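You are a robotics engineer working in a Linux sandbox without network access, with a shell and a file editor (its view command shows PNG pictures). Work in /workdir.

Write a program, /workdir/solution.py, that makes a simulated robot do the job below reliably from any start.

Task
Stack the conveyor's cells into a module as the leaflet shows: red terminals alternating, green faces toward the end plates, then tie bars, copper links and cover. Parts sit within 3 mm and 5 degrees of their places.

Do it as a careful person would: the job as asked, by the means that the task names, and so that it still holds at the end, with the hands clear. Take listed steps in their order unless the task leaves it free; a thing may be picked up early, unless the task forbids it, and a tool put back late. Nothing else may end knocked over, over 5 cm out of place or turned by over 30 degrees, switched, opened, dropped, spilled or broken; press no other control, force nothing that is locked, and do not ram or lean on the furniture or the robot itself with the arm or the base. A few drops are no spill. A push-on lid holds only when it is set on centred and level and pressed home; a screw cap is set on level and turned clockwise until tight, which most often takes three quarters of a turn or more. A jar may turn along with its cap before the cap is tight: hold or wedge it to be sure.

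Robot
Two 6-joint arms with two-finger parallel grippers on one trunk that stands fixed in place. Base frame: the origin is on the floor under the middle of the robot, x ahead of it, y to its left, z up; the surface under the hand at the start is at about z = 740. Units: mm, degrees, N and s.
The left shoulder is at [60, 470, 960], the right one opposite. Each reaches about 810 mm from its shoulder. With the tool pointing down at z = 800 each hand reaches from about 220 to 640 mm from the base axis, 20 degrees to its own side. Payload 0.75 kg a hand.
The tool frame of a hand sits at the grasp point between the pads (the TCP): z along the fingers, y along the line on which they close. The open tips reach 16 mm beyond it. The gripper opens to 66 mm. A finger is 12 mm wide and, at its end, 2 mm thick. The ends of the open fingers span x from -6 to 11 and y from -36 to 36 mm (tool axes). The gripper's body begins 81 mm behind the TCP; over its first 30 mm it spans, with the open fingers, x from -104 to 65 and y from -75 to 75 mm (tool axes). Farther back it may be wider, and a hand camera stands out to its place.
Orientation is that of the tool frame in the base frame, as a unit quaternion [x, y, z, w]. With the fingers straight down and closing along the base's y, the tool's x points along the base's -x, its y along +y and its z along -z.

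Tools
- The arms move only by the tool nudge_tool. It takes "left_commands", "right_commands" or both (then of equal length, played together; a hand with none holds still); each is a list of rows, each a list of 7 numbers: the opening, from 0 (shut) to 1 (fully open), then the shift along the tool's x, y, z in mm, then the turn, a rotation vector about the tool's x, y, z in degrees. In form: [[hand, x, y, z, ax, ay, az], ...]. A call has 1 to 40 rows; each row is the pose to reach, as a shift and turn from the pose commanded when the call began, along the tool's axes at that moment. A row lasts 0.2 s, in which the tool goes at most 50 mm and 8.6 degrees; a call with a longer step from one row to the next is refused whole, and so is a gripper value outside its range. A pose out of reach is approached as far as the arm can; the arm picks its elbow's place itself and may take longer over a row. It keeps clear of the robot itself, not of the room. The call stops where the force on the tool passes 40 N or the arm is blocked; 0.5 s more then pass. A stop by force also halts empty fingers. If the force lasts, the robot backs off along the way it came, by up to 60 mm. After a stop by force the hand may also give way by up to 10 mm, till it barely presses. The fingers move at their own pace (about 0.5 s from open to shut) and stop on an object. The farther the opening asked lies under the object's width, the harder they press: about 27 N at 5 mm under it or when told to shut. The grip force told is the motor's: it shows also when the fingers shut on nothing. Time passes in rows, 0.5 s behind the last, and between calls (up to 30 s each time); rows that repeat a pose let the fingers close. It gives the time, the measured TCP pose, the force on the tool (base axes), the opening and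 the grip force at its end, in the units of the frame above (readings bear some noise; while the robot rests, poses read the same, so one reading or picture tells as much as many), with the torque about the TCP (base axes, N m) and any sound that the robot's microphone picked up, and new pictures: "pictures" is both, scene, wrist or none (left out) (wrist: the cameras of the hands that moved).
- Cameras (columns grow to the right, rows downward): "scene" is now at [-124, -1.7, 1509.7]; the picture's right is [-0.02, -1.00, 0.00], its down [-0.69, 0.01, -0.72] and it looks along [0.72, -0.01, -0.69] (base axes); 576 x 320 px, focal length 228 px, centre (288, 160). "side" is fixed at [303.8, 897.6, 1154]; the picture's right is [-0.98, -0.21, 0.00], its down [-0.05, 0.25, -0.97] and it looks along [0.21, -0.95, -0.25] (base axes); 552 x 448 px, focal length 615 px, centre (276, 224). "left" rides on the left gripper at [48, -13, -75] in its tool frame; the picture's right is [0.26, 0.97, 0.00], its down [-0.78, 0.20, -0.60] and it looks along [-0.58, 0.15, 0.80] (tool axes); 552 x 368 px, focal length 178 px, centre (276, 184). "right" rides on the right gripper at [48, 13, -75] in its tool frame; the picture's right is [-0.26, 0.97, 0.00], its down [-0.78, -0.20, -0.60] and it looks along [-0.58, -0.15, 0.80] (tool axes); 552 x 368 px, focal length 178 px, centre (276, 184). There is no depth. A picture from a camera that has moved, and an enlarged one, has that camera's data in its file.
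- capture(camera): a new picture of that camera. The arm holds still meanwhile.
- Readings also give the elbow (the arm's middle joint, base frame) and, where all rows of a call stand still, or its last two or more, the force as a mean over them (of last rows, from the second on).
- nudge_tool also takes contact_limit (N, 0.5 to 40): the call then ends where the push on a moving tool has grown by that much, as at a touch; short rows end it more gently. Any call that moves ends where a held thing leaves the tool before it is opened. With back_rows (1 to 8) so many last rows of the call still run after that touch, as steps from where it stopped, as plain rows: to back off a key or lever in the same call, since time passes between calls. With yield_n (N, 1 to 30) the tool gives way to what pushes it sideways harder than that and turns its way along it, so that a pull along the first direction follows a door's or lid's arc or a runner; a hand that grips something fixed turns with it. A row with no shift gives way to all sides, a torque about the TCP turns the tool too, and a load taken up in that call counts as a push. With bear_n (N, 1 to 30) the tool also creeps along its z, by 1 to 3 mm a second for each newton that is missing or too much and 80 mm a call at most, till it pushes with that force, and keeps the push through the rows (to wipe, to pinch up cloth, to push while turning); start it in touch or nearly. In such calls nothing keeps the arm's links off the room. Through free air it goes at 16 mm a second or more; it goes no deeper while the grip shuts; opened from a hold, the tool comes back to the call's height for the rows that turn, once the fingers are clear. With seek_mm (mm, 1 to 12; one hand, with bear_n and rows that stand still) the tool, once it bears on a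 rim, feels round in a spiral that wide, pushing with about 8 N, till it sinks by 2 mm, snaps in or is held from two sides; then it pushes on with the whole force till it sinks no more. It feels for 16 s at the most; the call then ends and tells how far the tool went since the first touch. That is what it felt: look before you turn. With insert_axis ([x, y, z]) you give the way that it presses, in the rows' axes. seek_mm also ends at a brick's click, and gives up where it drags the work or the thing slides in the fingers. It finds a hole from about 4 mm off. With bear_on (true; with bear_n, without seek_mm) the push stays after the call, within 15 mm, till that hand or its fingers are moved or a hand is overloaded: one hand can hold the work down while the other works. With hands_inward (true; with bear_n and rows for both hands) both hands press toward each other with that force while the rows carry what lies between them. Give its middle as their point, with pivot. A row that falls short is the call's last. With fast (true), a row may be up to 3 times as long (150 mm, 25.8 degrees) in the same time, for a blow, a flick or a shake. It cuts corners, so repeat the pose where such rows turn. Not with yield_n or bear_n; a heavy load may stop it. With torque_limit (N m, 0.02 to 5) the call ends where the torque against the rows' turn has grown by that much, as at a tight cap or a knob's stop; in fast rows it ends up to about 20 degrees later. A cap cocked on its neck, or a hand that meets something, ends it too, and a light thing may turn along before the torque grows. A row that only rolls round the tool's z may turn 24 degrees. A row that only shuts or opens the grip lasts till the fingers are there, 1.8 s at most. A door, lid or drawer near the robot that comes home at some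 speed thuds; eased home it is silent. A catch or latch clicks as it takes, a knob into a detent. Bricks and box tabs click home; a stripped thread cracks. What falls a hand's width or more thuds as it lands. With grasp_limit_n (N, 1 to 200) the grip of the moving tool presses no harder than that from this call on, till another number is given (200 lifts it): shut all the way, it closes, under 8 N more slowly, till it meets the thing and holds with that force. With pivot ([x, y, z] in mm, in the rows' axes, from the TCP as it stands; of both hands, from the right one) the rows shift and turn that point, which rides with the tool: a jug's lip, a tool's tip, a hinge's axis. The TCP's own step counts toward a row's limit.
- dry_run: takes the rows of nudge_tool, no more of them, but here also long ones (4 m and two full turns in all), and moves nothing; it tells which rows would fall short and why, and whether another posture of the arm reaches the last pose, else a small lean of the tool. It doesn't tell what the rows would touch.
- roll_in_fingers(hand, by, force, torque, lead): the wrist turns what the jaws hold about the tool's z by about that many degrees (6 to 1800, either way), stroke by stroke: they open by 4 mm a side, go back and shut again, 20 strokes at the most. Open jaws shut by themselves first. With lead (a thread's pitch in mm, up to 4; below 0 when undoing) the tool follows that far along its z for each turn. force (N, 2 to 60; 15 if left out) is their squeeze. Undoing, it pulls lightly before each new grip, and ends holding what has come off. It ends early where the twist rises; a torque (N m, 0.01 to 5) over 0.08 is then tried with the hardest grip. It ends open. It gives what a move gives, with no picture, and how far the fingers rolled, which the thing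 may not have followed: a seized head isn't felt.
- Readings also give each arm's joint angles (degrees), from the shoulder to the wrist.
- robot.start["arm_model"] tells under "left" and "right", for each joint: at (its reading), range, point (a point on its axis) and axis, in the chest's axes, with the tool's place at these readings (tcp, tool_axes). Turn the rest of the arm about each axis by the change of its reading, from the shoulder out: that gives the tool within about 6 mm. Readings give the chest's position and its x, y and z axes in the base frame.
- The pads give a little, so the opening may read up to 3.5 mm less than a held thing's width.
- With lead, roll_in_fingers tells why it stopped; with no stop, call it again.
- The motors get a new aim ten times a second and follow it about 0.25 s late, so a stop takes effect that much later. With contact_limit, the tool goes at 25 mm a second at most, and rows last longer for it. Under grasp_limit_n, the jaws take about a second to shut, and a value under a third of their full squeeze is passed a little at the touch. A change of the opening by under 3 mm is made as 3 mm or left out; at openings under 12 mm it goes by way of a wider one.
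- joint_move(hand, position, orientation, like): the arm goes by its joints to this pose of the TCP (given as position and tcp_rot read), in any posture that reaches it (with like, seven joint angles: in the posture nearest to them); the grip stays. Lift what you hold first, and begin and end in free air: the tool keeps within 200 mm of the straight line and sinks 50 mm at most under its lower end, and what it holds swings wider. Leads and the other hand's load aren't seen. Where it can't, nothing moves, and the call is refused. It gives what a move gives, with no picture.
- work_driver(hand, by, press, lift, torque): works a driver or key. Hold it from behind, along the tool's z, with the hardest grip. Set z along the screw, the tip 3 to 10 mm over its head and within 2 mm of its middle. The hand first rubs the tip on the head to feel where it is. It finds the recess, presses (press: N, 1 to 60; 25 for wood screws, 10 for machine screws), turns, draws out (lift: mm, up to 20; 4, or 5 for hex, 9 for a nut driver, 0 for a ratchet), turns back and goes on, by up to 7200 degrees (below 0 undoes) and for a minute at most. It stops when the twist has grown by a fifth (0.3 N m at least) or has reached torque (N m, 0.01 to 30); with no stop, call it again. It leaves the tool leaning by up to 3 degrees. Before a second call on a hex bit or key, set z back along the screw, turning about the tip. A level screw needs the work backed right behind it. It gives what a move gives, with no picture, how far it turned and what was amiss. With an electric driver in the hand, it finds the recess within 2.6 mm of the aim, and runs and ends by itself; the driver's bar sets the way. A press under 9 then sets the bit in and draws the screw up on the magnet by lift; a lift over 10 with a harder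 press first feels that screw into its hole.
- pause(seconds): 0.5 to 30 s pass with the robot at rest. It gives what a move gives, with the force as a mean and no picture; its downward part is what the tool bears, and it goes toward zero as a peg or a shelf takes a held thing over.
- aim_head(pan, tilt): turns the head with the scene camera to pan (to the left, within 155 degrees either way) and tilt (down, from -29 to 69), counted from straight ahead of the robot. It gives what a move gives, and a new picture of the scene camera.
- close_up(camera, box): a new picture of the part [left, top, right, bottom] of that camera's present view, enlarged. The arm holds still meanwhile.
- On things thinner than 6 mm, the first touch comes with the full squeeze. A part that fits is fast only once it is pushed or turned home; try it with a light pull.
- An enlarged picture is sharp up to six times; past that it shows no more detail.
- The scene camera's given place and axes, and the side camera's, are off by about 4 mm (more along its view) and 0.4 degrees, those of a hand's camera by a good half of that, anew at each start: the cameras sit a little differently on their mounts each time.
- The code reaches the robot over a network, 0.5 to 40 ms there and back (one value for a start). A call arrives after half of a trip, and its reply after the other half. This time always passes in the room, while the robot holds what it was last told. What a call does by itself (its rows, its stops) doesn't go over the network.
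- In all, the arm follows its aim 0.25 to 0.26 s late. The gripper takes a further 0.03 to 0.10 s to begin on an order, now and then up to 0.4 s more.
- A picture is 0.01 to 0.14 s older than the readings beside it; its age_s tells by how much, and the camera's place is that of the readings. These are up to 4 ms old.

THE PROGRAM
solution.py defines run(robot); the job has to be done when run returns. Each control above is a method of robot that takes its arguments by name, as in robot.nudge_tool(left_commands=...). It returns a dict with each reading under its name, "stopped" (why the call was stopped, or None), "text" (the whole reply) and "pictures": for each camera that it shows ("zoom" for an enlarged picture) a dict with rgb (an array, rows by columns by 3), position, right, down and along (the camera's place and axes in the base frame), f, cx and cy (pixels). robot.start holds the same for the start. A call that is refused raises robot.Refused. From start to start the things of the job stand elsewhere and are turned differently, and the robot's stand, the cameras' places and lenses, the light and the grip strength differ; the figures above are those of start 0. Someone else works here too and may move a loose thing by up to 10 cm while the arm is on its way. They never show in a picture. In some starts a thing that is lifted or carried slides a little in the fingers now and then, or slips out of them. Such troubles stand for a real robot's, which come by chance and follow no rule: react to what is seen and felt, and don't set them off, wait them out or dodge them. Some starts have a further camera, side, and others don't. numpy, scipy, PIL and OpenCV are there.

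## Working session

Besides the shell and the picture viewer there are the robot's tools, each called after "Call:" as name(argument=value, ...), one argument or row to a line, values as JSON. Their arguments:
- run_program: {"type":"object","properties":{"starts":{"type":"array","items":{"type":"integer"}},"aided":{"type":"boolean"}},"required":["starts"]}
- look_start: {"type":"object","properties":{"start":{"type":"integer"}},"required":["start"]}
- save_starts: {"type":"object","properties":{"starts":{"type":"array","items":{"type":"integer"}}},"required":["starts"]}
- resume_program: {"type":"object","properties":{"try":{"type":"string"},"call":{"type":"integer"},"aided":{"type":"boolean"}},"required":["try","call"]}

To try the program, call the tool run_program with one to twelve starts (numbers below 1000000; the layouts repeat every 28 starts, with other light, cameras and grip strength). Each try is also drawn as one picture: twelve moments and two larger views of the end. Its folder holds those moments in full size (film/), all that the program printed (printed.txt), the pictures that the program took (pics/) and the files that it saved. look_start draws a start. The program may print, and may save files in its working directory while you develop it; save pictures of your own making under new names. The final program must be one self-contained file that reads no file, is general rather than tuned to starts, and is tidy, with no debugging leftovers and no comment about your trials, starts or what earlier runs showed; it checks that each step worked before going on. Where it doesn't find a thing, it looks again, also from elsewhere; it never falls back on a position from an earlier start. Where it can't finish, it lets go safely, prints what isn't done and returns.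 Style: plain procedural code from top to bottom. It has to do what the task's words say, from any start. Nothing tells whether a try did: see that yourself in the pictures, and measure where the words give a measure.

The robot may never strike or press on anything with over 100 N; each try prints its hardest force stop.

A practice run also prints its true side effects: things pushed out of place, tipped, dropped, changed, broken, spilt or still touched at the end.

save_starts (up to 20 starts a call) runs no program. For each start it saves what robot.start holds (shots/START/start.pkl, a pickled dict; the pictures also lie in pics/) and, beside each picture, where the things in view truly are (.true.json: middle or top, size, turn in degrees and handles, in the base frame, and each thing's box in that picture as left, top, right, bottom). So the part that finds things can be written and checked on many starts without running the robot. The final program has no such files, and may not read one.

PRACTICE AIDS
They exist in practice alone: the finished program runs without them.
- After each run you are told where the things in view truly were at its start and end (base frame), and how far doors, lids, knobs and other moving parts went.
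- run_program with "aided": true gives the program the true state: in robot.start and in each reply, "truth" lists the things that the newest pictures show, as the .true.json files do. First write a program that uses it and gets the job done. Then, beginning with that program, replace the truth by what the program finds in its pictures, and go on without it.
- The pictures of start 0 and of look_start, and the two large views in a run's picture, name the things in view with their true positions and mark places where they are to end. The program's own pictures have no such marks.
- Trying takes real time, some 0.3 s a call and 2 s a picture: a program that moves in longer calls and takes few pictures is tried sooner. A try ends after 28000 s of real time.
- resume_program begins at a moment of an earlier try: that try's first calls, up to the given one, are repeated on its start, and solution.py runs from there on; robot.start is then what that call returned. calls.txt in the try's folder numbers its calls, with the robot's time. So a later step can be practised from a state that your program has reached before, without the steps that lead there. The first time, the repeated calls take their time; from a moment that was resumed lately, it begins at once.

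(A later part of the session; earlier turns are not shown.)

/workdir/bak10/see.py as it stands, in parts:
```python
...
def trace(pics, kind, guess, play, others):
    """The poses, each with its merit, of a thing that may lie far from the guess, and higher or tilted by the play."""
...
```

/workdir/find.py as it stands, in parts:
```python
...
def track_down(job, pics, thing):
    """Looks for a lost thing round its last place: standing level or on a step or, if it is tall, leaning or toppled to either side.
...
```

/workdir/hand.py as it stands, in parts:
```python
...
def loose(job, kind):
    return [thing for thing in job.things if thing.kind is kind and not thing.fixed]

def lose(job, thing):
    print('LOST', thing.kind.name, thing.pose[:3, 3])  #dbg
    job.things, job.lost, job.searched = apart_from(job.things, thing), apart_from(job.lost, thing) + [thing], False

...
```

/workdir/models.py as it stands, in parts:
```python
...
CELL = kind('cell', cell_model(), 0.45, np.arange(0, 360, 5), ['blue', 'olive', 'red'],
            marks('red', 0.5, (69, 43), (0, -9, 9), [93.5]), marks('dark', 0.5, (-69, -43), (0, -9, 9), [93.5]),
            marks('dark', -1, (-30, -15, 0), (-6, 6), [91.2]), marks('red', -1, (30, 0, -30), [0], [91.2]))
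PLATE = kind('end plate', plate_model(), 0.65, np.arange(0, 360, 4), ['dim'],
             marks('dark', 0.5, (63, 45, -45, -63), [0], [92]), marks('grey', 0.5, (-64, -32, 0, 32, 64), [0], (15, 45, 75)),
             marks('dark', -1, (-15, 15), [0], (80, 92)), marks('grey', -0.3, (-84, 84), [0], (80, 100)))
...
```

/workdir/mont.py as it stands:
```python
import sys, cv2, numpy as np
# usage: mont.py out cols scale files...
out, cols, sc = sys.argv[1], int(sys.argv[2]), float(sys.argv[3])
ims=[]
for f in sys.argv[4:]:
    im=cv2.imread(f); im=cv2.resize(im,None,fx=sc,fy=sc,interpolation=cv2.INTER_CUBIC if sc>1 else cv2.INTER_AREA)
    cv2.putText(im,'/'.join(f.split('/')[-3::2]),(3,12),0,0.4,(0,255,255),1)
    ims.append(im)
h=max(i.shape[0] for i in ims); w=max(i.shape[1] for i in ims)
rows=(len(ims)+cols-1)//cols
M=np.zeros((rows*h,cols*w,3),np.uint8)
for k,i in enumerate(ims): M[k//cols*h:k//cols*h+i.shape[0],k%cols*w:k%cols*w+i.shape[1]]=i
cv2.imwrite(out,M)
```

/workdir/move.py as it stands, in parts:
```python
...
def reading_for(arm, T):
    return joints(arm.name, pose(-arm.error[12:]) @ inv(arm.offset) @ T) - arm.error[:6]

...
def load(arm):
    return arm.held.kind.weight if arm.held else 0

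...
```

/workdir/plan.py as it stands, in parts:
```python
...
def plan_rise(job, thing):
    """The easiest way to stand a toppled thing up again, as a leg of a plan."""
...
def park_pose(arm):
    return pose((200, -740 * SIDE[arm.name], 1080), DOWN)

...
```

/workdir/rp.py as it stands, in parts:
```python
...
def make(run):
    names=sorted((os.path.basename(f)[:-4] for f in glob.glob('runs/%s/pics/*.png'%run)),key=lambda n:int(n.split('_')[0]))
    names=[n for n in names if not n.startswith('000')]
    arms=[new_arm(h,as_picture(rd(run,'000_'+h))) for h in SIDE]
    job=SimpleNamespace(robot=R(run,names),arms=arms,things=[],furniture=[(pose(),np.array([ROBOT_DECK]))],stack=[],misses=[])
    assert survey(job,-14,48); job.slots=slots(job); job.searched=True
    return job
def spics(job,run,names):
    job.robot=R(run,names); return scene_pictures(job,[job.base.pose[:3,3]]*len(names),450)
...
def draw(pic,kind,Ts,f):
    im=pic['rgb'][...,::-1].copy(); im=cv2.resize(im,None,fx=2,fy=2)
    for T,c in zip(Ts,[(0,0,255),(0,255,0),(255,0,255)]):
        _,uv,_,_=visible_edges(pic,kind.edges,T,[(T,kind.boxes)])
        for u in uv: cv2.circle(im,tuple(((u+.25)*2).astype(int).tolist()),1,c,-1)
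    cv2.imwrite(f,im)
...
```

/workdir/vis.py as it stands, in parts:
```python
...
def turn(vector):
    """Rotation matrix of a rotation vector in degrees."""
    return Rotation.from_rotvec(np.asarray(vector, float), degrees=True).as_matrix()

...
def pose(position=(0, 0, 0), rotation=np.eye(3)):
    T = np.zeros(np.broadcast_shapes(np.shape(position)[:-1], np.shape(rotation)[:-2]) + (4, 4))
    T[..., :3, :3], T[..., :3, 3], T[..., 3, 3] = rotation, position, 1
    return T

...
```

View /workdir/tmp/m1.png

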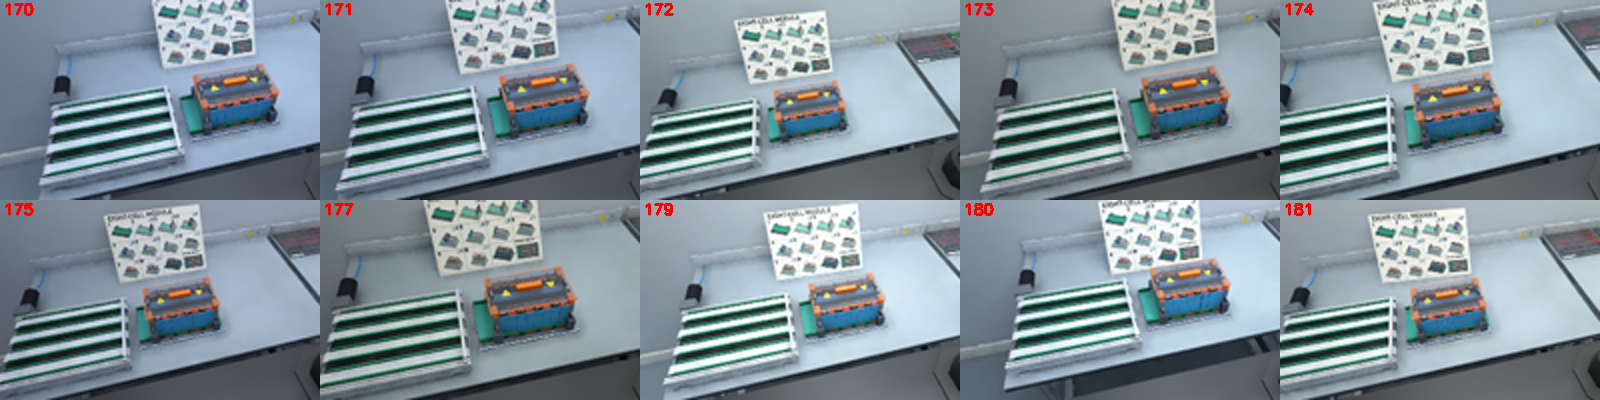

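Call:
run_program(
  starts=[182,183,184,185,186,187,188,189,190,191],
)

```text
start 182: the program ran to its end; ended at 1190 s after 725 calls; force stops 0; side effects: none; picture: runs/053_start182/film.png
truly, at the start (base frame, mm): green-faced short cell middle [333.0, 117.0, 842.0], turned -180.0 degrees; short cell middle [405.0, 117.0, 842.0], turned -180.0 degrees; short cell middle [477.0, 117.0, 842.0], turned -180.0 degrees; short cell middle [549.0, 117.0, 842.0], turned -180.0 degrees; short cell middle [333.0, 283.0, 842.0], turned -180.0 degrees; short cell middle [405.0, 283.0, 842.0], turned -180.0 degrees; short cell middle [549.0, 283.0, 842.0], turned -180.0 degrees; green-faced short cell middle [477.0, 283.0, 842.0], turned -180.0 degrees; eared end plate middle [677.0, -246.0, 802.0], turned -8.0 degrees; tie bar middle [408.0, -507.0, 745.0], turned -92.0 degrees; eared end plate middle [602.0, -71.0, 802.0], turned 10.0 degrees; tie bar middle [452.0, -486.0, 745.0], turned -89.0 degrees; copper link middle [289.0, -245.0, 745.0], turned 178.0 degrees; copper link middle [344.0, -731.0, 745.0], turned 117.0 degrees; copper link middle [338.0, -500.0, 745.0], turned -58.0 degrees; copper link middle [353.0, -669.0, 745.0], turned -176.0 degrees
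truly, at the end (base frame, mm): green-faced short cell middle [454.0, -283.0, 816.0], turned -90.0 degrees; short cell middle [453.0, -257.0, 816.0], turned 90.0 degrees; short cell middle [452.0, -230.0, 816.0], turned -90.0 degrees; short cell middle [453.0, -150.0, 816.0], turned 90.0 degrees; short cell middle [453.0, -204.0, 816.0], turned 90.0 degrees; short cell middle [452.0, -177.0, 816.0], turned -90.0 degrees; short cell middle [453.0, -124.0, 816.0], turned -90.0 degrees; green-faced short cell middle [518.0, 176.0, 811.0], turned 0.0 degrees; eared end plate middle [677.0, -246.0, 802.0], turned -8.0 degrees; tie bar middle [408.0, -507.0, 745.0], turned -92.0 degrees; eared end plate middle [454.0, -307.0, 826.0], turned 90.0 degrees; tie bar middle [452.0, -486.0, 745.0], turned -89.0 degrees; copper link middle [289.0, -245.0, 745.0], turned 178.0 degrees; copper link middle [344.0, -731.0, 745.0], turned 117.0 degrees; copper link middle [338.0, -500.0, 745.0], turned -58.0 degrees; copper link middle [353.0, -669.0, 745.0], turned -176.0 degrees
view_from: the viewpoint is out of reach
Part 1 of 20 is in its place: end plate.
Part 2 of 20 is in its place: cell.
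carry: the cell has slid in the fingers
Part 3 of 20 is in its place: cell.
Part 4 of 20 is in its place: cell.
Part 5 of 20 is in its place: cell.
Part 6 of 20 is in its place: cell.
Part 7 of 20 is in its place: cell.
Part 8 of 20 is in its place: cell.
carry: the part has slipped out of the fingers
build: no cell could be put in its place
Not done, as these parts are missing: cell, end plate, tie bar, tie bar, copper link, copper link, copper link, copper link, copper link, copper link, copper link, cover

start 183: the program ran to its end; ended at 1618 s after 1036 calls; force stops 0; side effects: none; picture: runs/053_start183/film.png
truly, at the start (base frame, mm): green-faced short cell middle [333.0, 167.0, 842.0], turned -180.0 degrees; short cell middle [405.0, 167.0, 842.0], turned -180.0 degrees; short cell middle [477.0, 167.0, 842.0], turned -180.0 degrees; short cell middle [549.0, 167.0, 842.0], turned -180.0 degrees; short cell middle [333.0, 333.0, 842.0], turned -180.0 degrees; short cell middle [405.0, 333.0, 842.0], turned -180.0 degrees; short cell middle [549.0, 333.0, 842.0], turned -180.0 degrees; green-faced short cell middle [477.0, 333.0, 842.0], turned -180.0 degrees; eared end plate middle [644.0, -226.0, 802.0], turned -24.0 degrees; tie bar middle [394.0, -452.0, 745.0], turned -89.0 degrees; eared end plate middle [636.0, -20.0, 802.0], turned -16.0 degrees; tie bar middle [481.0, -454.0, 745.0], turned -85.0 degrees; copper link middle [302.0, -278.0, 745.0], turned -98.0 degrees; copper link middle [359.0, -541.0, 745.0], turned 90.0 degrees; copper link middle [356.0, -626.0, 745.0], turned 115.0 degrees; copper link middle [418.0, -644.0, 745.0], turned 173.0 degrees
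truly, at the end (base frame, mm): green-faced short cell middle [453.0, -233.0, 816.0], turned -90.0 degrees; short cell middle [453.0, -206.0, 816.0], turned 90.0 degrees; short cell middle [453.0, -180.0, 816.0], turned -90.0 degrees; short cell middle [452.0, -153.0, 816.0], turned 90.0 degrees; short cell middle [453.0, -127.0, 816.0], turned -90.0 degrees; short cell middle [453.0, -100.0, 816.0], turned 90.0 degrees; short cell middle [453.0, -73.0, 816.0], turned -90.0 degrees; green-faced short cell middle [453.0, -46.0, 816.0], turned 90.0 degrees; eared end plate middle [452.0, -23.0, 826.0], turned -90.0 degrees; tie bar middle [479.0, -140.0, 861.0], turned -90.0 degrees; eared end plate middle [453.0, -257.0, 826.0], turned -90.0 degrees; tie bar middle [428.0, -140.0, 861.0], turned -90.0 degrees; copper link middle [510.0, -113.0, 864.0], turned -88.0 degrees; copper link middle [397.0, -87.0, 864.0], turned 90.0 degrees; copper link middle [397.0, -140.0, 864.0], turned 89.0 degrees; copper link middle [397.0, -193.0, 864.0], turned 91.0 degrees
Part 1 of 20 is in its place: end plate.
Part 2 of 20 is in its place: cell.
Part 3 of 20 is in its place: cell.
Part 4 of 20 is in its place: cell.
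Part 5 of 20 is in its place: cell.
Part 6 of 20 is in its place: cell.
Part 7 of 20 is in its place: cell.
Part 8 of 20 is in its place: cell.
Part 9 of 20 is in its place: cell.
Part 10 of 20 is in its place: end plate.
Part 11 of 20 is in its place: tie bar.
Part 12 of 20 is in its place: tie bar.
Part 13 of 20 is in its place: copper link.
Part 14 of 20 is in its place: copper link.
Part 15 of 20 is in its place: copper link.
Part 16 of 20 is in its place: copper link.
Part 17 of 20 is in its place: copper link.
Part 18 of 20 is in its place: copper link.
Part 19 of 20 is in its place: copper link.
Part 20 of 20 is in its place: cover.

start 184: the program ran to its end; ended at 1800 s after 1076 calls; force stops 0; side effects: none; picture: runs/053_start184/film.png
truly, at the start (base frame, mm): green-faced short cell middle [383.0, 117.0, 842.0], turned -180.0 degrees; short cell middle [455.0, 117.0, 842.0], turned -180.0 degrees; short cell middle [527.0, 117.0, 842.0], turned -180.0 degrees; short cell middle [599.0, 117.0, 842.0], turned -180.0 degrees; short cell middle [383.0, 283.0, 842.0], turned -180.0 degrees; short cell middle [455.0, 283.0, 842.0], turned -180.0 degrees; short cell middle [599.0, 283.0, 842.0], turned -180.0 degrees; green-faced short cell middle [527.0, 283.0, 842.0], turned -180.0 degrees; eared end plate middle [712.0, -277.0, 802.0], turned 0.0 degrees; tie bar middle [463.0, -498.0, 745.0], turned -90.0 degrees; eared end plate middle [653.0, -136.0, 802.0], turned 5.0 degrees; tie bar middle [503.0, -496.0, 745.0], turned -89.0 degrees; copper link middle [341.0, -288.0, 745.0], turned -32.0 degrees; copper link middle [366.0, -365.0, 745.0], turned 17.0 degrees; copper link middle [361.0, -721.0, 745.0], turned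 -157.0 degrees; copper link middle [493.0, -702.0, 745.0], turned -136.0 degrees
truly, at the end (base frame, mm): green-faced short cell middle [503.0, -284.0, 816.0], turned -90.0 degrees; short cell middle [502.0, -230.0, 816.0], turned -90.0 degrees; short cell middle [503.0, -176.0, 816.0], turned -90.0 degrees; short cell middle [503.0, -150.0, 816.0], turned 90.0 degrees; short cell middle [502.0, -257.0, 816.0], turned 90.0 degrees; short cell middle [503.0, -203.0, 816.0], turned 90.0 degrees; short cell middle [502.0, -123.0, 816.0], turned -90.0 degrees; green-faced short cell middle [503.0, -97.0, 816.0], turned 90.0 degrees; eared end plate middle [502.0, -73.0, 826.0], turned 90.0 degrees; tie bar middle [528.0, -191.0, 862.0], turned 90.0 degrees; eared end plate middle [503.0, -307.0, 826.0], turned -90.0 degrees; tie bar middle [478.0, -190.0, 862.0], turned -90.0 degrees; copper link middle [560.0, -163.0, 864.0], turned 89.0 degrees; copper link middle [559.0, -217.0, 864.0], turned -92.0 degrees; copper link middle [447.0, -243.0, 864.0], turned -89.0 degrees; copper link middle [448.0, -190.0, 864.0], turned -88.0 degrees
Part 1 of 20 is in its place: end plate.
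Part 2 of 20 is in its place: cell.
Part 3 of 20 is in its place: cell.
Part 4 of 20 is in its place: cell.
Part 5 of 20 is in its place: cell.
Part 6 of 20 is in its place: cell.
Part 7 of 20 is in its place: cell.
Part 8 of 20 is in its place: cell.
Part 9 of 20 is in its place: cell.
Part 10 of 20 is in its place: end plate.
Part 11 of 20 is in its place: tie bar.
Part 12 of 20 is in its place: tie bar.
Part 13 of 20 is in its place: copper link.
Part 14 of 20 is in its place: copper link.
Part 15 of 20 is in its place: copper link.
Part 16 of 20 is in its place: copper link.
Part 17 of 20 is in its place: copper link.
Part 18 of 20 is in its place: copper link.
Part 19 of 20 is in its place: copper link.
Part 20 of 20 is in its place: cover.

start 185: the program ran to its end; ended at 1569 s after 1030 calls; force stops 0; side effects: none; picture: runs/053_start185/film.png
truly, at the start (base frame, mm): green-faced short cell middle [333.0, 167.0, 842.0], turned -180.0 degrees; short cell middle [405.0, 167.0, 842.0], turned -180.0 degrees; short cell middle [477.0, 167.0, 842.0], turned -180.0 degrees; short cell middle [549.0, 167.0, 842.0], turned -180.0 degrees; short cell middle [333.0, 333.0, 842.0], turned -180.0 degrees; short cell middle [405.0, 333.0, 842.0], turned -180.0 degrees; short cell middle [549.0, 333.0, 842.0], turned -180.0 degrees; green-faced short cell middle [477.0, 333.0, 842.0], turned -180.0 degrees; eared end plate middle [647.0, -233.0, 802.0], turned 2.0 degrees; tie bar middle [400.0, -465.0, 745.0], turned -91.0 degrees; eared end plate middle [620.0, -31.0, 802.0], turned 3.0 degrees; tie bar middle [467.0, -443.0, 745.0], turned -100.0 degrees; copper link middle [270.0, -400.0, 745.0], turned -88.0 degrees; copper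 link middle [302.0, -244.0, 745.0], turned 133.0 degrees; copper link middle [314.0, -574.0, 745.0], turned 135.0 degrees; copper link middle [308.0, -404.0, 745.0], turned -84.0 degrees
truly, at the end (base frame, mm): green-faced short cell middle [453.0, -234.0, 816.0], turned -90.0 degrees; short cell middle [453.0, -207.0, 816.0], turned 90.0 degrees; short cell middle [453.0, -181.0, 816.0], turned -90.0 degrees; short cell middle [453.0, -154.0, 816.0], turned 90.0 degrees; short cell middle [453.0, -127.0, 816.0], turned -90.0 degrees; short cell middle [453.0, -101.0, 816.0], turned 90.0 degrees; short cell middle [453.0, -74.0, 816.0], turned -90.0 degrees; green-faced short cell middle [453.0, -47.0, 816.0], turned 91.0 degrees; eared end plate middle [454.0, -256.0, 826.0], turned -90.0 degrees; tie bar middle [427.0, -140.0, 862.0], turned 90.0 degrees; eared end plate middle [452.0, -23.0, 826.0], turned -90.0 degrees; tie bar middle [479.0, -140.0, 862.0], turned -90.0 degrees; copper link middle [509.0, -220.0, 864.0], turned -90.0 degrees; copper link middle [509.0, -60.0, 864.0], turned -89.0 degrees; copper link middle [397.0, -194.0, 864.0], turned 89.0 degrees; copper link middle [398.0, -88.0, 864.0], turned -87.0 degrees
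Part 1 of 20 is in its place: end plate.
Part 2 of 20 is in its place: cell.
Part 3 of 20 is in its place: cell.
Part 4 of 20 is in its place: cell.
Part 5 of 20 is in its place: cell.
Part 6 of 20 is in its place: cell.
Part 7 of 20 is in its place: cell.
Part 8 of 20 is in its place: cell.
Part 9 of 20 is in its place: cell.
Part 10 of 20 is in its place: end plate.
carry: the tie bar is no longer there
Part 11 of 20 is in its place: tie bar.
Part 12 of 20 is in its place: tie bar.
Part 13 of 20 is in its place: copper link.
Part 14 of 20 is in its place: copper link.
Part 15 of 20 is in its place: copper link.
Part 16 of 20 is in its place: copper link.
Part 17 of 20 is in its place: copper link.
Part 18 of 20 is in its place: copper link.
Part 19 of 20 is in its place: copper link.
Part 20 of 20 is in its place: cover.

start 186: the program ran to its end; ended at 1795 s after 1136 calls; force stops 0; side effects: none; picture: runs/053_start186/film.png
truly, at the start (base frame, mm): green-faced short cell middle [333.0, 117.0, 842.0], turned -180.0 degrees; short cell middle [405.0, 117.0, 842.0], turned -180.0 degrees; short cell middle [477.0, 117.0, 842.0], turned -180.0 degrees; short cell middle [549.0, 117.0, 842.0], turned -180.0 degrees; short cell middle [333.0, 283.0, 842.0], turned -180.0 degrees; short cell middle [405.0, 283.0, 842.0], turned -180.0 degrees; short cell middle [549.0, 283.0, 842.0], turned -180.0 degrees; green-faced short cell middle [477.0, 283.0, 842.0], turned -180.0 degrees; eared end plate middle [661.0, -238.0, 802.0], turned -13.0 degrees; tie bar middle [408.0, -484.0, 745.0], turned -91.0 degrees; eared end plate middle [597.0, -85.0, 802.0], turned 6.0 degrees; tie bar middle [478.0, -549.0, 745.0], turned -89.0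 degrees; copper link middle [305.0, -201.0, 745.0], turned -93.0 degrees; copper link middle [291.0, -442.0, 745.0], turned -83.0 degrees; copper link middle [317.0, -509.0, 745.0], turned 168.0 degrees; copper link middle [295.0, -633.0, 745.0], turned -74.0 degrees
truly, at the end (base frame, mm): green-faced short cell middle [453.0, -283.0, 816.0], turned -90.0 degrees; short cell middle [452.0, -257.0, 816.0], turned 90.0 degrees; short cell middle [452.0, -230.0, 816.0], turned -90.0 degrees; short cell middle [454.0, -150.0, 816.0], turned 90.0 degrees; short cell middle [454.0, -204.0, 816.0], turned 90.0 degrees; short cell middle [453.0, -177.0, 816.0], turned -90.0 degrees; short cell middle [453.0, -123.0, 816.0], turned -90.0 degrees; green-faced short cell middle [452.0, -97.0, 816.0], turned 90.0 degrees; eared end plate middle [453.0, -307.0, 826.0], turned 90.0 degrees; tie bar middle [479.0, -190.0, 862.0], turned 90.0 degrees; eared end plate middle [452.0, -73.0, 826.0], turned -90.0 degrees; tie bar middle [427.0, -190.0, 862.0], turned -90.0 degrees; copper link middle [509.0, -109.0, 864.0], turned -88.0 degrees; copper link middle [509.0, -216.0, 864.0], turned -92.0 degrees; copper link middle [510.0, -270.0, 864.0], turned 92.0 degrees; copper link middle [397.0, -191.0, 864.0], turned -89.0 degrees
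view_from: the viewpoint is out of reach
Part 1 of 20 is in its place: end plate.
Part 2 of 20 is in its place: cell.
Part 3 of 20 is in its place: cell.
Part 4 of 20 is in its place: cell.
Part 5 of 20 is in its place: cell.
Part 6 of 20 is in its place: cell.
Part 7 of 20 is in its place: cell.
Part 8 of 20 is in its place: cell.
Part 9 of 20 is in its place: cell.
Part 10 of 20 is in its place: end plate.
carry: the tie bar is no longer there
Part 11 of 20 is in its place: tie bar.
Part 12 of 20 is in its place: tie bar.
Part 13 of 20 is in its place: copper link.
Part 14 of 20 is in its place: copper link.
carry: the part has slipped out of the fingers
Part 15 of 20 is in its place: copper link.
Part 16 of 20 is in its place: copper link.
Part 17 of 20 is in its place: copper link.
Part 18 of 20 is in its place: copper link.
Part 19 of 20 is in its place: copper link.
Part 20 of 20 is in its place: cover.

start 187: the program ran to its end; ended at 2040 s after 1287 calls; force stops 0; side effects: none; picture: runs/053_start187/film.png
truly, at the start (base frame, mm): green-faced short cell middle [383.0, 67.0, 842.0], turned -180.0 degrees; short cell middle [455.0, 67.0, 842.0], turned -180.0 degrees; short cell middle [527.0, 67.0, 842.0], turned -180.0 degrees; short cell middle [599.0, 67.0, 842.0], turned -180.0 degrees; short cell middle [383.0, 233.0, 842.0], turned -180.0 degrees; short cell middle [455.0, 233.0, 842.0], turned -180.0 degrees; short cell middle [599.0, 233.0, 842.0], turned -180.0 degrees; green-faced short cell middle [527.0, 233.0, 842.0], turned -180.0 degrees; eared end plate middle [697.0, -340.0, 802.0], turned -7.0 degrees; tie bar middle [388.0, -449.0, 745.0], turned -92.0 degrees; eared end plate middle [703.0, -131.0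, 802.0], turned -21.0 degrees; tie bar middle [498.0, -582.0, 745.0], turned -89.0 degrees; copper link middle [444.0, -435.0, 745.0], turned 6.0 degrees; copper link middle [443.0, -504.0, 745.0], turned -99.0 degrees; copper link middle [446.0, -582.0, 745.0], turned -146.0 degrees; copper link middle [440.0, -724.0, 745.0], turned -139.0 degrees
truly, at the end (base frame, mm): green-faced short cell middle [504.0, -335.0, 816.0], turned -90.0 degrees; short cell middle [502.0, -282.0, 816.0], turned -90.0 degrees; short cell middle [504.0, -227.0, 816.0], turned -91.0 degrees; short cell middle [503.0, -200.0, 816.0], turned 89.0 degrees; short cell middle [503.0, -308.0, 816.0], turned 90.0 degrees; short cell middle [502.0, -255.0, 816.0], turned 90.0 degrees; short cell middle [503.0, -173.0, 816.0], turned -91.0 degrees; green-faced short cell middle [503.0, -146.0, 816.0], turned 89.0 degrees; eared end plate middle [504.0, -123.0, 826.0], turned -90.0 degrees; tie bar middle [530.0, -240.0, 862.0], turned -90.0 degrees; eared end plate middle [503.0, -357.0, 826.0], turned -90.0 degrees; tie bar middle [478.0, -241.0, 862.0], turned -90.0 degrees; copper link middle [560.0, -214.0, 864.0], turned 91.0 degrees; copper link middle [559.0, -268.0, 864.0], turned -90.0 degrees; copper link middle [560.0, -322.0, 864.0], turned -88.0 degrees; copper link middle [447.0, -295.0, 864.0], turned -87.0 degrees
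view_from: the viewpoint is out of reach
Part 1 of 20 is in its place: end plate.
Part 2 of 20 is in its place: cell.
Part 3 of 20 is in its place: cell.
Part 4 of 20 is in its place: cell.
Part 5 of 20 is in its place: cell.
Part 6 of 20 is in its place: cell.
Part 7 of 20 is in its place: cell.
Part 8 of 20 is in its place: cell.
Part 9 of 20 is in its place: cell.
Part 10 of 20 is in its place: end plate.
Part 11 of 20 is in its place: tie bar.
carry: the part has slipped out of the fingers
Part 12 of 20 is in its place: tie bar.
Part 13 of 20 is in its place: copper link.
Part 14 of 20 is in its place: copper link.
Part 15 of 20 is in its place: copper link.
Part 16 of 20 is in its place: copper link.
Part 17 of 20 is in its place: copper link.
Part 18 of 20 is in its place: copper link.
Part 19 of 20 is in its place: copper link.
Part 20 of 20 is in its place: cover.

start 188: the program ran to its end; ended at 1734 s after 1112 calls; force stops 0; side effects: none; picture: runs/053_start188/film.png
truly, at the start (base frame, mm): green-faced short cell middle [333.0, 67.0, 842.0], turned -180.0 degrees; short cell middle [405.0, 67.0, 842.0], turned -180.0 degrees; short cell middle [477.0, 67.0, 842.0], turned -180.0 degrees; short cell middle [549.0, 67.0, 842.0], turned -180.0 degrees; short cell middle [333.0, 233.0, 842.0], turned -180.0 degrees; short cell middle [405.0, 233.0, 842.0], turned -180.0 degrees; short cell middle [549.0, 233.0, 842.0], turned -180.0 degrees; green-faced short cell middle [477.0, 233.0, 842.0], turned -180.0 degrees; eared end plate middle [594.0, -326.0, 802.0], turned -8.0 degrees; tie bar middle [403.0, -546.0, 745.0], turned -94.0 degrees; eared end plate middle [678.0, -221.0, 802.0], turned 20.0 degrees; tie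 bar middle [459.0, -570.0, 745.0], turned -90.0 degrees; copper link middle [296.0, -422.0, 745.0], turned 52.0 degrees; copper link middle [387.0, -752.0, 745.0], turned -109.0 degrees; copper link middle [327.0, -571.0, 745.0], turned 69.0 degrees; copper link middle [298.0, -305.0, 745.0], turned -25.0 degrees
truly, at the end (base frame, mm): green-faced short cell middle [453.0, -335.0, 816.0], turned -90.0 degrees; short cell middle [453.0, -281.0, 816.0], turned -90.0 degrees; short cell middle [453.0, -227.0, 816.0], turned -90.0 degrees; short cell middle [453.0, -200.0, 816.0], turned 90.0 degrees; short cell middle [453.0, -308.0, 816.0], turned 90.0 degrees; short cell middle [453.0, -253.0, 816.0], turned 90.0 degrees; short cell middle [453.0, -174.0, 816.0], turned -90.0 degrees; green-faced short cell middle [453.0, -147.0, 816.0], turned 90.0 degrees; eared end plate middle [453.0, -124.0, 826.0], turned -90.0 degrees; tie bar middle [480.0, -240.0, 861.0], turned -90.0 degrees; eared end plate middle [453.0, -357.0, 826.0], turned 90.0 degrees; tie bar middle [428.0, -240.0, 861.0], turned -90.0 degrees; copper link middle [509.0, -213.0, 864.0], turned 90.0 degrees; copper link middle [397.0, -186.0, 864.0], turned -90.0 degrees; copper link middle [397.0, -294.0, 864.0], turned -89.0 degrees; copper link middle [508.0, -321.0, 864.0], turned 89.0 degrees
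view_from: the viewpoint is out of reach
view_from: the viewpoint is out of reach
Part 1 of 20 is in its place: end plate.
Part 2 of 20 is in its place: cell.
Part 3 of 20 is in its place: cell.
Part 4 of 20 is in its place: cell.
Part 5 of 20 is in its place: cell.
carry: the cell has slid in the fingers
Part 6 of 20 is in its place: cell.
Part 7 of 20 is in its place: cell.
Part 8 of 20 is in its place: cell.
Part 9 of 20 is in its place: cell.
Part 10 of 20 is in its place: end plate.
Part 11 of 20 is in its place: tie bar.
Part 12 of 20 is in its place: tie bar.
Part 13 of 20 is in its place: copper link.
Part 14 of 20 is in its place: copper link.
Part 15 of 20 is in its place: copper link.
Part 16 of 20 is in its place: copper link.
Part 17 of 20 is in its place: copper link.
Part 18 of 20 is in its place: copper link.
Part 19 of 20 is in its place: copper link.
carry: the part has slipped out of the fingers
Part 20 of 20 is in its place: cover.

start 189: the program ran to its end; ended at 1711 s after 1063 calls; force stops 0; side effects: none; picture: runs/053_start189/film.png
truly, at the start (base frame, mm): green-faced short cell middle [333.0, 167.0, 842.0], turned -180.0 degrees; short cell middle [405.0, 167.0, 842.0], turned -180.0 degrees; short cell middle [477.0, 167.0, 842.0], turned -180.0 degrees; short cell middle [549.0, 167.0, 842.0], turned -180.0 degrees; short cell middle [333.0, 333.0, 842.0], turned -180.0 degrees; short cell middle [405.0, 333.0, 842.0], turned -180.0 degrees; short cell middle [549.0, 333.0, 842.0], turned -180.0 degrees; green-faced short cell middle [477.0, 333.0, 842.0], turned -180.0 degrees; eared end plate middle [672.0, -150.0, 802.0], turned -3.0 degrees; tie bar middle [517.0, -458.0, 745.0], turned -84.0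 degrees; eared end plate middle [625.0, 3.0, 802.0], turned 3.0 degrees; tie bar middle [440.0, -471.0, 745.0], turned -87.0 degrees; copper link middle [304.0, -332.0, 745.0], turned -36.0 degrees; copper link middle [340.0, -427.0, 745.0], turned -158.0 degrees; copper link middle [392.0, -556.0, 745.0], turned 112.0 degrees; copper link middle [319.0, -546.0, 745.0], turned 58.0 degrees
truly, at the end (base frame, mm): green-faced short cell middle [454.0, -234.0, 816.0], turned -90.0 degrees; short cell middle [453.0, -208.0, 816.0], turned 90.0 degrees; short cell middle [452.0, -181.0, 816.0], turned -90.0 degrees; short cell middle [453.0, -154.0, 816.0], turned 90.0 degrees; short cell middle [452.0, -127.0, 816.0], turned -90.0 degrees; short cell middle [452.0, -101.0, 816.0], turned 90.0 degrees; short cell middle [453.0, -74.0, 816.0], turned -90.0 degrees; green-faced short cell middle [453.0, -47.0, 816.0], turned 90.0 degrees; eared end plate middle [453.0, -23.0, 826.0], turned -90.0 degrees; tie bar middle [428.0, -141.0, 861.0], turned -90.0 degrees; eared end plate middle [454.0, -257.0, 826.0], turned -90.0 degrees; tie bar middle [479.0, -139.0, 861.0], turned -90.0 degrees; copper link middle [509.0, -167.0, 864.0], turned -91.0 degrees; copper link middle [509.0, -222.0, 864.0], turned -88.0 degrees; copper link middle [397.0, -141.0, 864.0], turned 91.0 degrees; copper link middle [397.0, -88.0, 864.0], turned 90.0 degrees
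Part 1 of 20 is in its place: end plate.
Part 2 of 20 is in its place: cell.
Part 3 of 20 is in its place: cell.
carry: the cell has slid in the fingers
Part 4 of 20 is in its place: cell.
Part 5 of 20 is in its place: cell.
Part 6 of 20 is in its place: cell.
Part 7 of 20 is in its place: cell.
Part 8 of 20 is in its place: cell.
Part 9 of 20 is in its place: cell.
Part 10 of 20 is in its place: end plate.
Part 11 of 20 is in its place: tie bar.
Part 12 of 20 is in its place: tie bar.
Part 13 of 20 is in its place: copper link.
Part 14 of 20 is in its place: copper link.
Part 15 of 20 is in its place: copper link.
Part 16 of 20 is in its place: copper link.
Part 17 of 20 is in its place: copper link.
Part 18 of 20 is in its place: copper link.
Part 19 of 20 is in its place: copper link.
Part 20 of 20 is in its place: cover.

start 190: the program ran to its end; ended at 2073 s after 1356 calls; force stops 0; side effects: none; picture: runs/053_start190/film.png
truly, at the start (base frame, mm): green-faced short cell middle [383.0, 67.0, 842.0], turned -180.0 degrees; short cell middle [455.0, 67.0, 842.0], turned -180.0 degrees; short cell middle [527.0, 67.0, 842.0], turned -180.0 degrees; short cell middle [599.0, 67.0, 842.0], turned -180.0 degrees; short cell middle [382.0, 275.0, 842.0], turned 1.0 degrees; short cell middle [455.0, 233.0, 842.0], turned -180.0 degrees; short cell middle [599.0, 233.0, 842.0], turned -180.0 degrees; green-faced short cell middle [527.0, 233.0, 842.0], turned -180.0 degrees; eared end plate middle [645.0, -329.0, 802.0], turned -5.0 degrees; tie bar middle [457.0, -549.0, 745.0], turned -90.0 degrees; eared end plate middle [666.0, -142.0, 802.0], turned 18.0 degrees; tie bar middle [497.0, -593.0, 745.0], turned -86.0 degrees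; copper link middle [411.0, -528.0, 745.0], turned 68.0 degrees; copper link middle [348.0, -331.0, 745.0], turned 51.0 degrees; copper link middle [344.0, -565.0, 745.0], turned -75.0 degrees; copper link middle [374.0, -631.0, 745.0], turned -136.0 degrees
truly, at the end (base frame, mm): green-faced short cell middle [503.0, -334.0, 816.0], turned -90.0 degrees; short cell middle [504.0, -280.0, 816.0], turned -89.0 degrees; short cell middle [503.0, -227.0, 816.0], turned -89.0 degrees; short cell middle [503.0, -200.0, 816.0], turned 90.0 degrees; short cell middle [503.0, -307.0, 816.0], turned 91.0 degrees; short cell middle [503.0, -253.0, 816.0], turned 91.0 degrees; short cell middle [502.0, -172.0, 816.0], turned -90.0 degrees; green-faced short cell middle [502.0, -146.0, 816.0], turned 90.0 degrees; eared end plate middle [504.0, -123.0, 826.0], turned -90.0 degrees; tie bar middle [529.0, -241.0, 861.0], turned -90.0 degrees; eared end plate middle [504.0, -357.0, 826.0], turned 90.0 degrees; tie bar middle [478.0, -240.0, 861.0], turned -90.0 degrees; copper link middle [559.0, -320.0, 864.0], turned 89.0 degrees; copper link middle [559.0, -159.0, 864.0], turned 91.0 degrees; copper link middle [447.0, -187.0, 864.0], turned -90.0 degrees; copper link middle [447.0, -241.0, 864.0], turned -89.0 degrees
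view_from: the viewpoint is out of reach
Part 1 of 20 is in its place: end plate.
Part 2 of 20 is in its place: cell.
Part 3 of 20 is in its place: cell.
Part 4 of 20 is in its place: cell.
Part 5 of 20 is in its place: cell.
Part 6 of 20 is in its place: cell.
carry: the cell hangs too low
carry: the cell hangs too low
Part 7 of 20 is in its place: cell.
Part 8 of 20 is in its place: cell.
Part 9 of 20 is in its place: cell.
Part 10 of 20 is in its place: end plate.
Part 11 of 20 is in its place: tie bar.
Part 12 of 20 is in its place: tie bar.
Part 13 of 20 is in its place: copper link.
carry: the copper link is no longer there
Part 14 of 20 is in its place: copper link.
Part 15 of 20 is in its place: copper link.
Part 16 of 20 is in its place: copper link.
Part 17 of 20 is in its place: copper link.
Part 18 of 20 is in its place: copper link.
Part 19 of 20 is in its place: copper link.
Part 20 of 20 is in its place: cover.

start 191: the program ran to its end; ended at 1235 s after 691 calls; force stops 0; side effects: none; picture: runs/053_start191/film.png
truly, at the start (base frame, mm): green-faced short cell middle [333.0, 167.0, 842.0], turned -180.0 degrees; short cell middle [405.0, 167.0, 842.0], turned -180.0 degrees; short cell middle [477.0, 167.0, 842.0], turned -180.0 degrees; short cell middle [549.0, 167.0, 842.0], turned -180.0 degrees; short cell middle [333.0, 333.0, 842.0], turned -180.0 degrees; short cell middle [405.0, 333.0, 842.0], turned -180.0 degrees; short cell middle [549.0, 333.0, 842.0], turned -180.0 degrees; green-faced short cell middle [477.0, 333.0, 842.0], turned -180.0 degrees; eared end plate middle [658.0, -234.0, 802.0], turned 7.0 degrees; tie bar middle [405.0, -474.0, 745.0], turned -91.0 degrees; eared end plate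 middle [619.0, -42.0, 802.0], turned -12.0 degrees; tie bar middle [459.0, -466.0, 745.0], turned -90.0 degrees; copper link middle [288.0, -311.0, 745.0], turned -48.0 degrees; copper link middle [349.0, -419.0, 745.0], turned -10.0 degrees; copper link middle [370.0, -678.0, 745.0], turned 127.0 degrees; copper link middle [292.0, -609.0, 745.0], turned 90.0 degrees
truly, at the end (base frame, mm): green-faced short cell middle [453.0, -234.0, 816.0], turned -90.0 degrees; short cell middle [453.0, -207.0, 816.0], turned 90.0 degrees; short cell middle [453.0, -181.0, 816.0], turned -90.0 degrees; short cell middle [263.0, -20.0, 753.0], turned -11.0 degrees; short cell middle [453.0, -154.0, 816.0], turned 90.0 degrees; short cell middle [453.0, -127.0, 816.0], turned -90.0 degrees; short cell middle [453.0, -100.0, 816.0], turned 91.0 degrees; green-faced short cell middle [477.0, 333.0, 842.0], turned -180.0 degrees; eared end plate middle [590.0, -313.0, 802.0], turned -31.0 degrees; tie bar middle [405.0, -474.0, 745.0], turned -91.0 degrees; eared end plate middle [454.0, -257.0, 826.0], turned 90.0 degrees; tie bar middle [459.0, -466.0, 745.0], turned -90.0 degrees; copper link middle [288.0, -311.0, 745.0], turned -48.0 degrees; copper link middle [349.0, -419.0, 745.0], turned -10.0 degrees; copper link middle [370.0, -678.0, 745.0], turned 127.0 degrees; copper link middle [292.0, -609.0, 745.0], turned 90.0 degrees
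view_from: the viewpoint is out of reach
carry: stopped in row 16 (right hand): the arm was blocked; the commanded pose is now the measured one
Part 1 of 20 is in its place: end plate.
Part 2 of 20 is in its place: cell.
Part 3 of 20 is in its place: cell.
Part 4 of 20 is in its place: cell.
Part 5 of 20 is in its place: cell.
carry: the cell has slid in the fingers
Part 6 of 20 is in its place: cell.
carry: the cell has slid in the fingers
carry: the part has slipped out of the fingers
Part 7 of 20 is in its place: cell.
review: the viewpoint is out of reach
review: the cell is no longer there
review: the viewpoint is out of reach
review: the cell is no longer there
review: the cell is no longer there
build: no cell could be put in its place
Not done, as these parts are missing: cell, cell, end plate, tie bar, tie bar, copper link, copper link, copper link, copper link, copper link, copper link, copper link, cover
```

```bash
cd /workdir; ls -la --time-style=full-iso runs/053_start*/printed.txt | awk '{print $7,$9}'; cat > rp4.py <<'EOF'
from rp import *
n=int(sys.argv[1]); run='053_start%d'%n
fs=sorted(glob.glob('runs/%s/pics/*_zoom.png'%run),key=lambda f:int(os.path.basename(f).split('_')[0]))
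sc=[os.path.basename(f)[:-4] for f in fs if json.load(open(f[:-3]+'json'))['position'][2]>1400]
print(sc)
job=make(run); cells=loose(job,CELL); plates=sorted(loose(job,PLATE),key=lambda p:-p.pose[1,3])
cells=[c for c in cells if c.green][:1]+[c for c in cells if not c.green]+[c for c in cells if c.green][1:]
k=7 if n==182 else 6
for t,s in zip([plates[0]]+cells[:k],job.slots): t.pose=t.home=s.homes[0]; t.fixed=True; job.stack.append(t)
p=cells[k]; p.pose=pose((470,176,820) if n==182 else (290,-20,790),turn((90 if n==182 else 80)*Z)); p.merit=1; lose(job,p)
names=sc[-4:]; pics=spics(job,run,names); track_down(job,pics,p); print(job.trace,len(job.lost))
draw(pics[3],CELL,[job.trace[1]],'tmp/d%d.png'%n)
if not job.lost:
    for a in job.arms: a.q=reading_for(a,park_pose(a)); a.gap=66
    print('rise',plan_rise(job,p).cost)
EOF
(OMP_NUM_THREADS=1 python3 rp4.py 182 > tmp/o176 2>&1 & OMP_NUM_THREADS=1 python3 rp4.py 191 > tmp/o178 2>&1; wait); head -1 tmp/o176; tail -19 tmp/o176 | cut -c1-150; head -1 tmp/o178; tail -19 tmp/o178 | cut -c1-150; python3 mont.py tmp/m1.png 1 0.7 tmp/d182.png tmp/d191.png
```

```text
20:47:29.887499275 runs/053_start182/printed.txt
20:56:42.115519458 runs/053_start183/printed.txt
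21:01:12.827529353 runs/053_start184/printed.txt
20:56:05.047518104 runs/053_start185/printed.txt
21:01:23.491529742 runs/053_start186/printed.txt
21:07:27.003543029 runs/053_start187/printed.txt
21:00:32.435527876 runs/053_start188/printed.txt
20:59:30.167525601 runs/053_start189/printed.txt
21:08:34.871545509 runs/053_start190/printed.txt
20:47:35.383499476 runs/053_start191/printed.txt
['007_zoom', '008_zoom', '009_zoom', '010_zoom', '737_zoom', '738_zoom', '739_zoom', '740_zoom']
LOST cell [470. 176. 820.]
  trace 0.3 [ 0.4  -0.49] [395. 110. 790.] [0. 0.] [470. 176. 790.] [0. 0.] [0.41] [0.08]
  trace 0.3 [0.34 0.43] [467. 174. 790.] [-0. -0.] [471. 168. 790.] [0. 0.] [0.53] [0.05]
  trace 5 [0.35 0.45] [476. 182. 791.] [ 0.24 -0.15] [470. 176. 790.] [0. 0.] [0.41] [0.08]
  trace 5 [0.36 0.36] [455. 171. 816.] [-0.11 -0.18] [470. 176. 820.] [0. 0.] [0.4] [0.]
  trace 5 [0.35 0.43] [471. 181. 798.] [ 0.24 -0.16] [471. 168. 798.] [0. 0.] [0.62] [0.18]
  trace 5 [0.33 0.39] [456. 178. 815.] [-0.17  0.19] [456. 170. 814.] [0.22 0.  ] [0.65] [0.14]
  trace 5 [0.32 0.4 ] [460. 171. 810.] [ 0.16 -0.17] [472. 170. 815.] [ 0.21 -0.14] [0.55] [0.18]
  trace 5 [0.46 0.38] [435. 178. 802.] [-0.28 -0.5 ] [443. 167. 809.] [0.06 0.5 ] [0.88] [0.]
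  trace 5 [0.43 0.77] [523. 165. 835.] [0.09 0.98] [522. 169. 836.] [-0.13 -0.98] [0.82] [0.29]
  trace 5 [0.86 0.86] [459. 178. 808.] [0. 1.] [448. 179. 812.] [0.01 1.  ] [0.93] [-0.]
  trace 0.5 [0.6  0.59] [545. 172. 811.] [0. 1.] [532. 174. 811.] [ 0. -1.] [0.72] [0.28]
  trace 0.5 [0.92 0.84] [456. 178. 811.] [0. 1.] [457. 182. 811.] [0. 1.] [0.88] [0.]
FOUND cell [455.75 177.75 811.06] 91 [-14.25   1.75  -8.94   2.61  91.01  -2.55]
(np.float64(0.9219956295017184), array([[  0.06,   0.02,   1.  , 455.75],
       [  1.  ,  -0.  ,  -0.06, 177.75],
       [  0.  ,   1.  ,  -0.02, 811.06],
       [  0.  ,   0.  ,   0.  ,   1.  ]])) 0
rise inf
['007_zoom', '008_zoom', '009_zoom', '010_zoom', '645_zoom', '646_zoom', '647_zoom', '648_zoom', '716_zoom', '717_zoom', '718_zoom', '719_zoom', '736_zoom', '737_zoom', '738_zoom', '739_zoom']
LOST cell [290. -20. 790.]
  trace 0.3 [0.38 0.37] [294.  -6. 740.] [0. 0.] [290. -20. 740.] [0. 0.] [0.41] [0.]
  trace 0.3 [0.38 0.48] [286. -16. 740.] [0.   0.01] [289. -16. 740.] [0. 0.] [0.47] [0.01]
  trace 5 [0.39 0.25] [287. -17. 742.] [-0.18  0.27] [290. -20. 740.] [0. 0.] [0.41] [0.]
  trace 5 [0.38 0.29] [253. -13. 788.] [-0.22  0.31] [290. -20. 790.] [0. 0.] [-0.06] [-0.28]
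  trace 5 [0.38 0.25] [287. -17. 741.] [-0.18  0.27] [289. -16. 740.] [0. 0.] [0.47] [0.01]
  trace 5 [0.39 0.26] [286. -17. 742.] [-0.18  0.27] [292. -20. 743.] [-0.05  0.  ] [0.48] [0.01]
  trace 5 [0.58 0.81] [225. -17. 743.] [-0.04 -0.79] [233. -17. 750.] [-0.01 -0.72] [0.95] [0.]
  trace 5 [0.49 0.83] [224. -19. 741.] [-0.01 -0.96] [229. -16. 752.] [-0.03  0.77] [0.97] [0.]
  trace 5 [0.55 0.88] [312. -13. 763.] [ 0.   -0.99] [313. -20. 771.] [-0.03 -0.98] [0.93] [1.]
  trace 5 [0.5  0.54] [237. -14. 762.] [0.06 0.93] [223. -12. 755.] [-0.04  0.91] [1.] [0.]
  trace 0.5 [0.85 0.85] [316. -13. 753.] [-0. -1.] [316. -16. 753.] [ 0. -1.] [0.86] [1.]
  trace 0.5 [0.64 0.85] [224. -19. 754.] [-0. -1.] [233. -27. 753.] [0. 1.] [0.99] [0.]
FOUND cell [316.07 -13.4  753.25] 89 [ 26.07   6.6  -36.75  -5.06 -89.44  10.85]
(np.float64(0.8532112439307153), array([[ -0.06,  -0.01,  -1.  , 316.07],
       [  1.  ,  -0.  ,  -0.06, -13.4 ],
       [ -0.  ,  -1.  ,   0.01, 753.25],
       [  0.  ,   0.  ,   0.  ,   1.  ]])) 0
rise inf
```

View /workdir/tmp/m1.png

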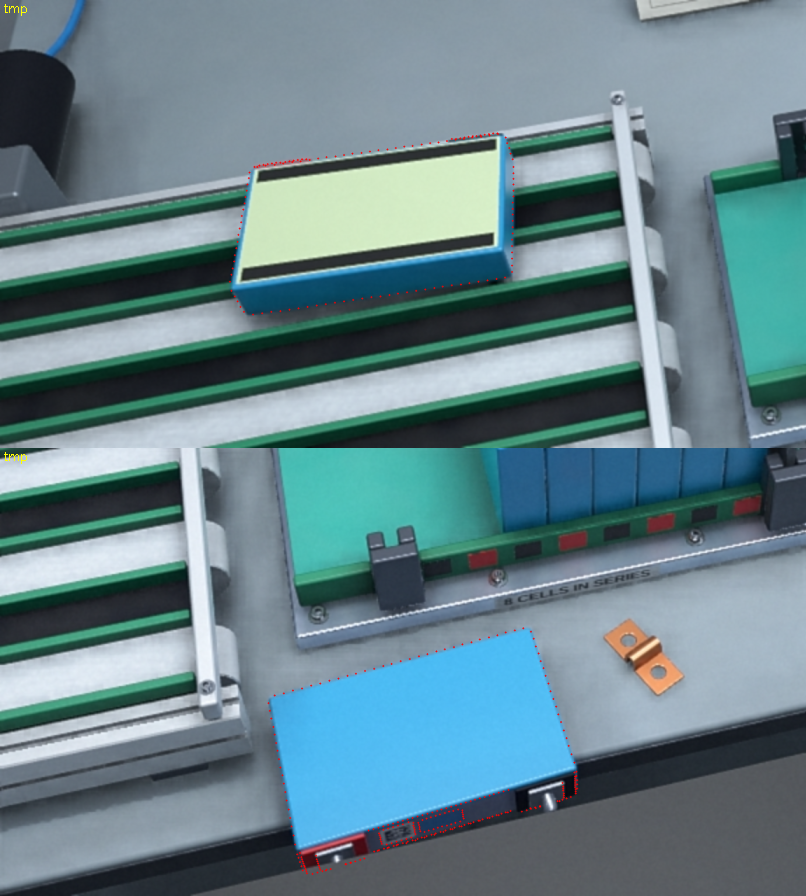

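```bash
cd /workdir && cmp solution.py bak16/solution.py && echo same
```

```text
same
```

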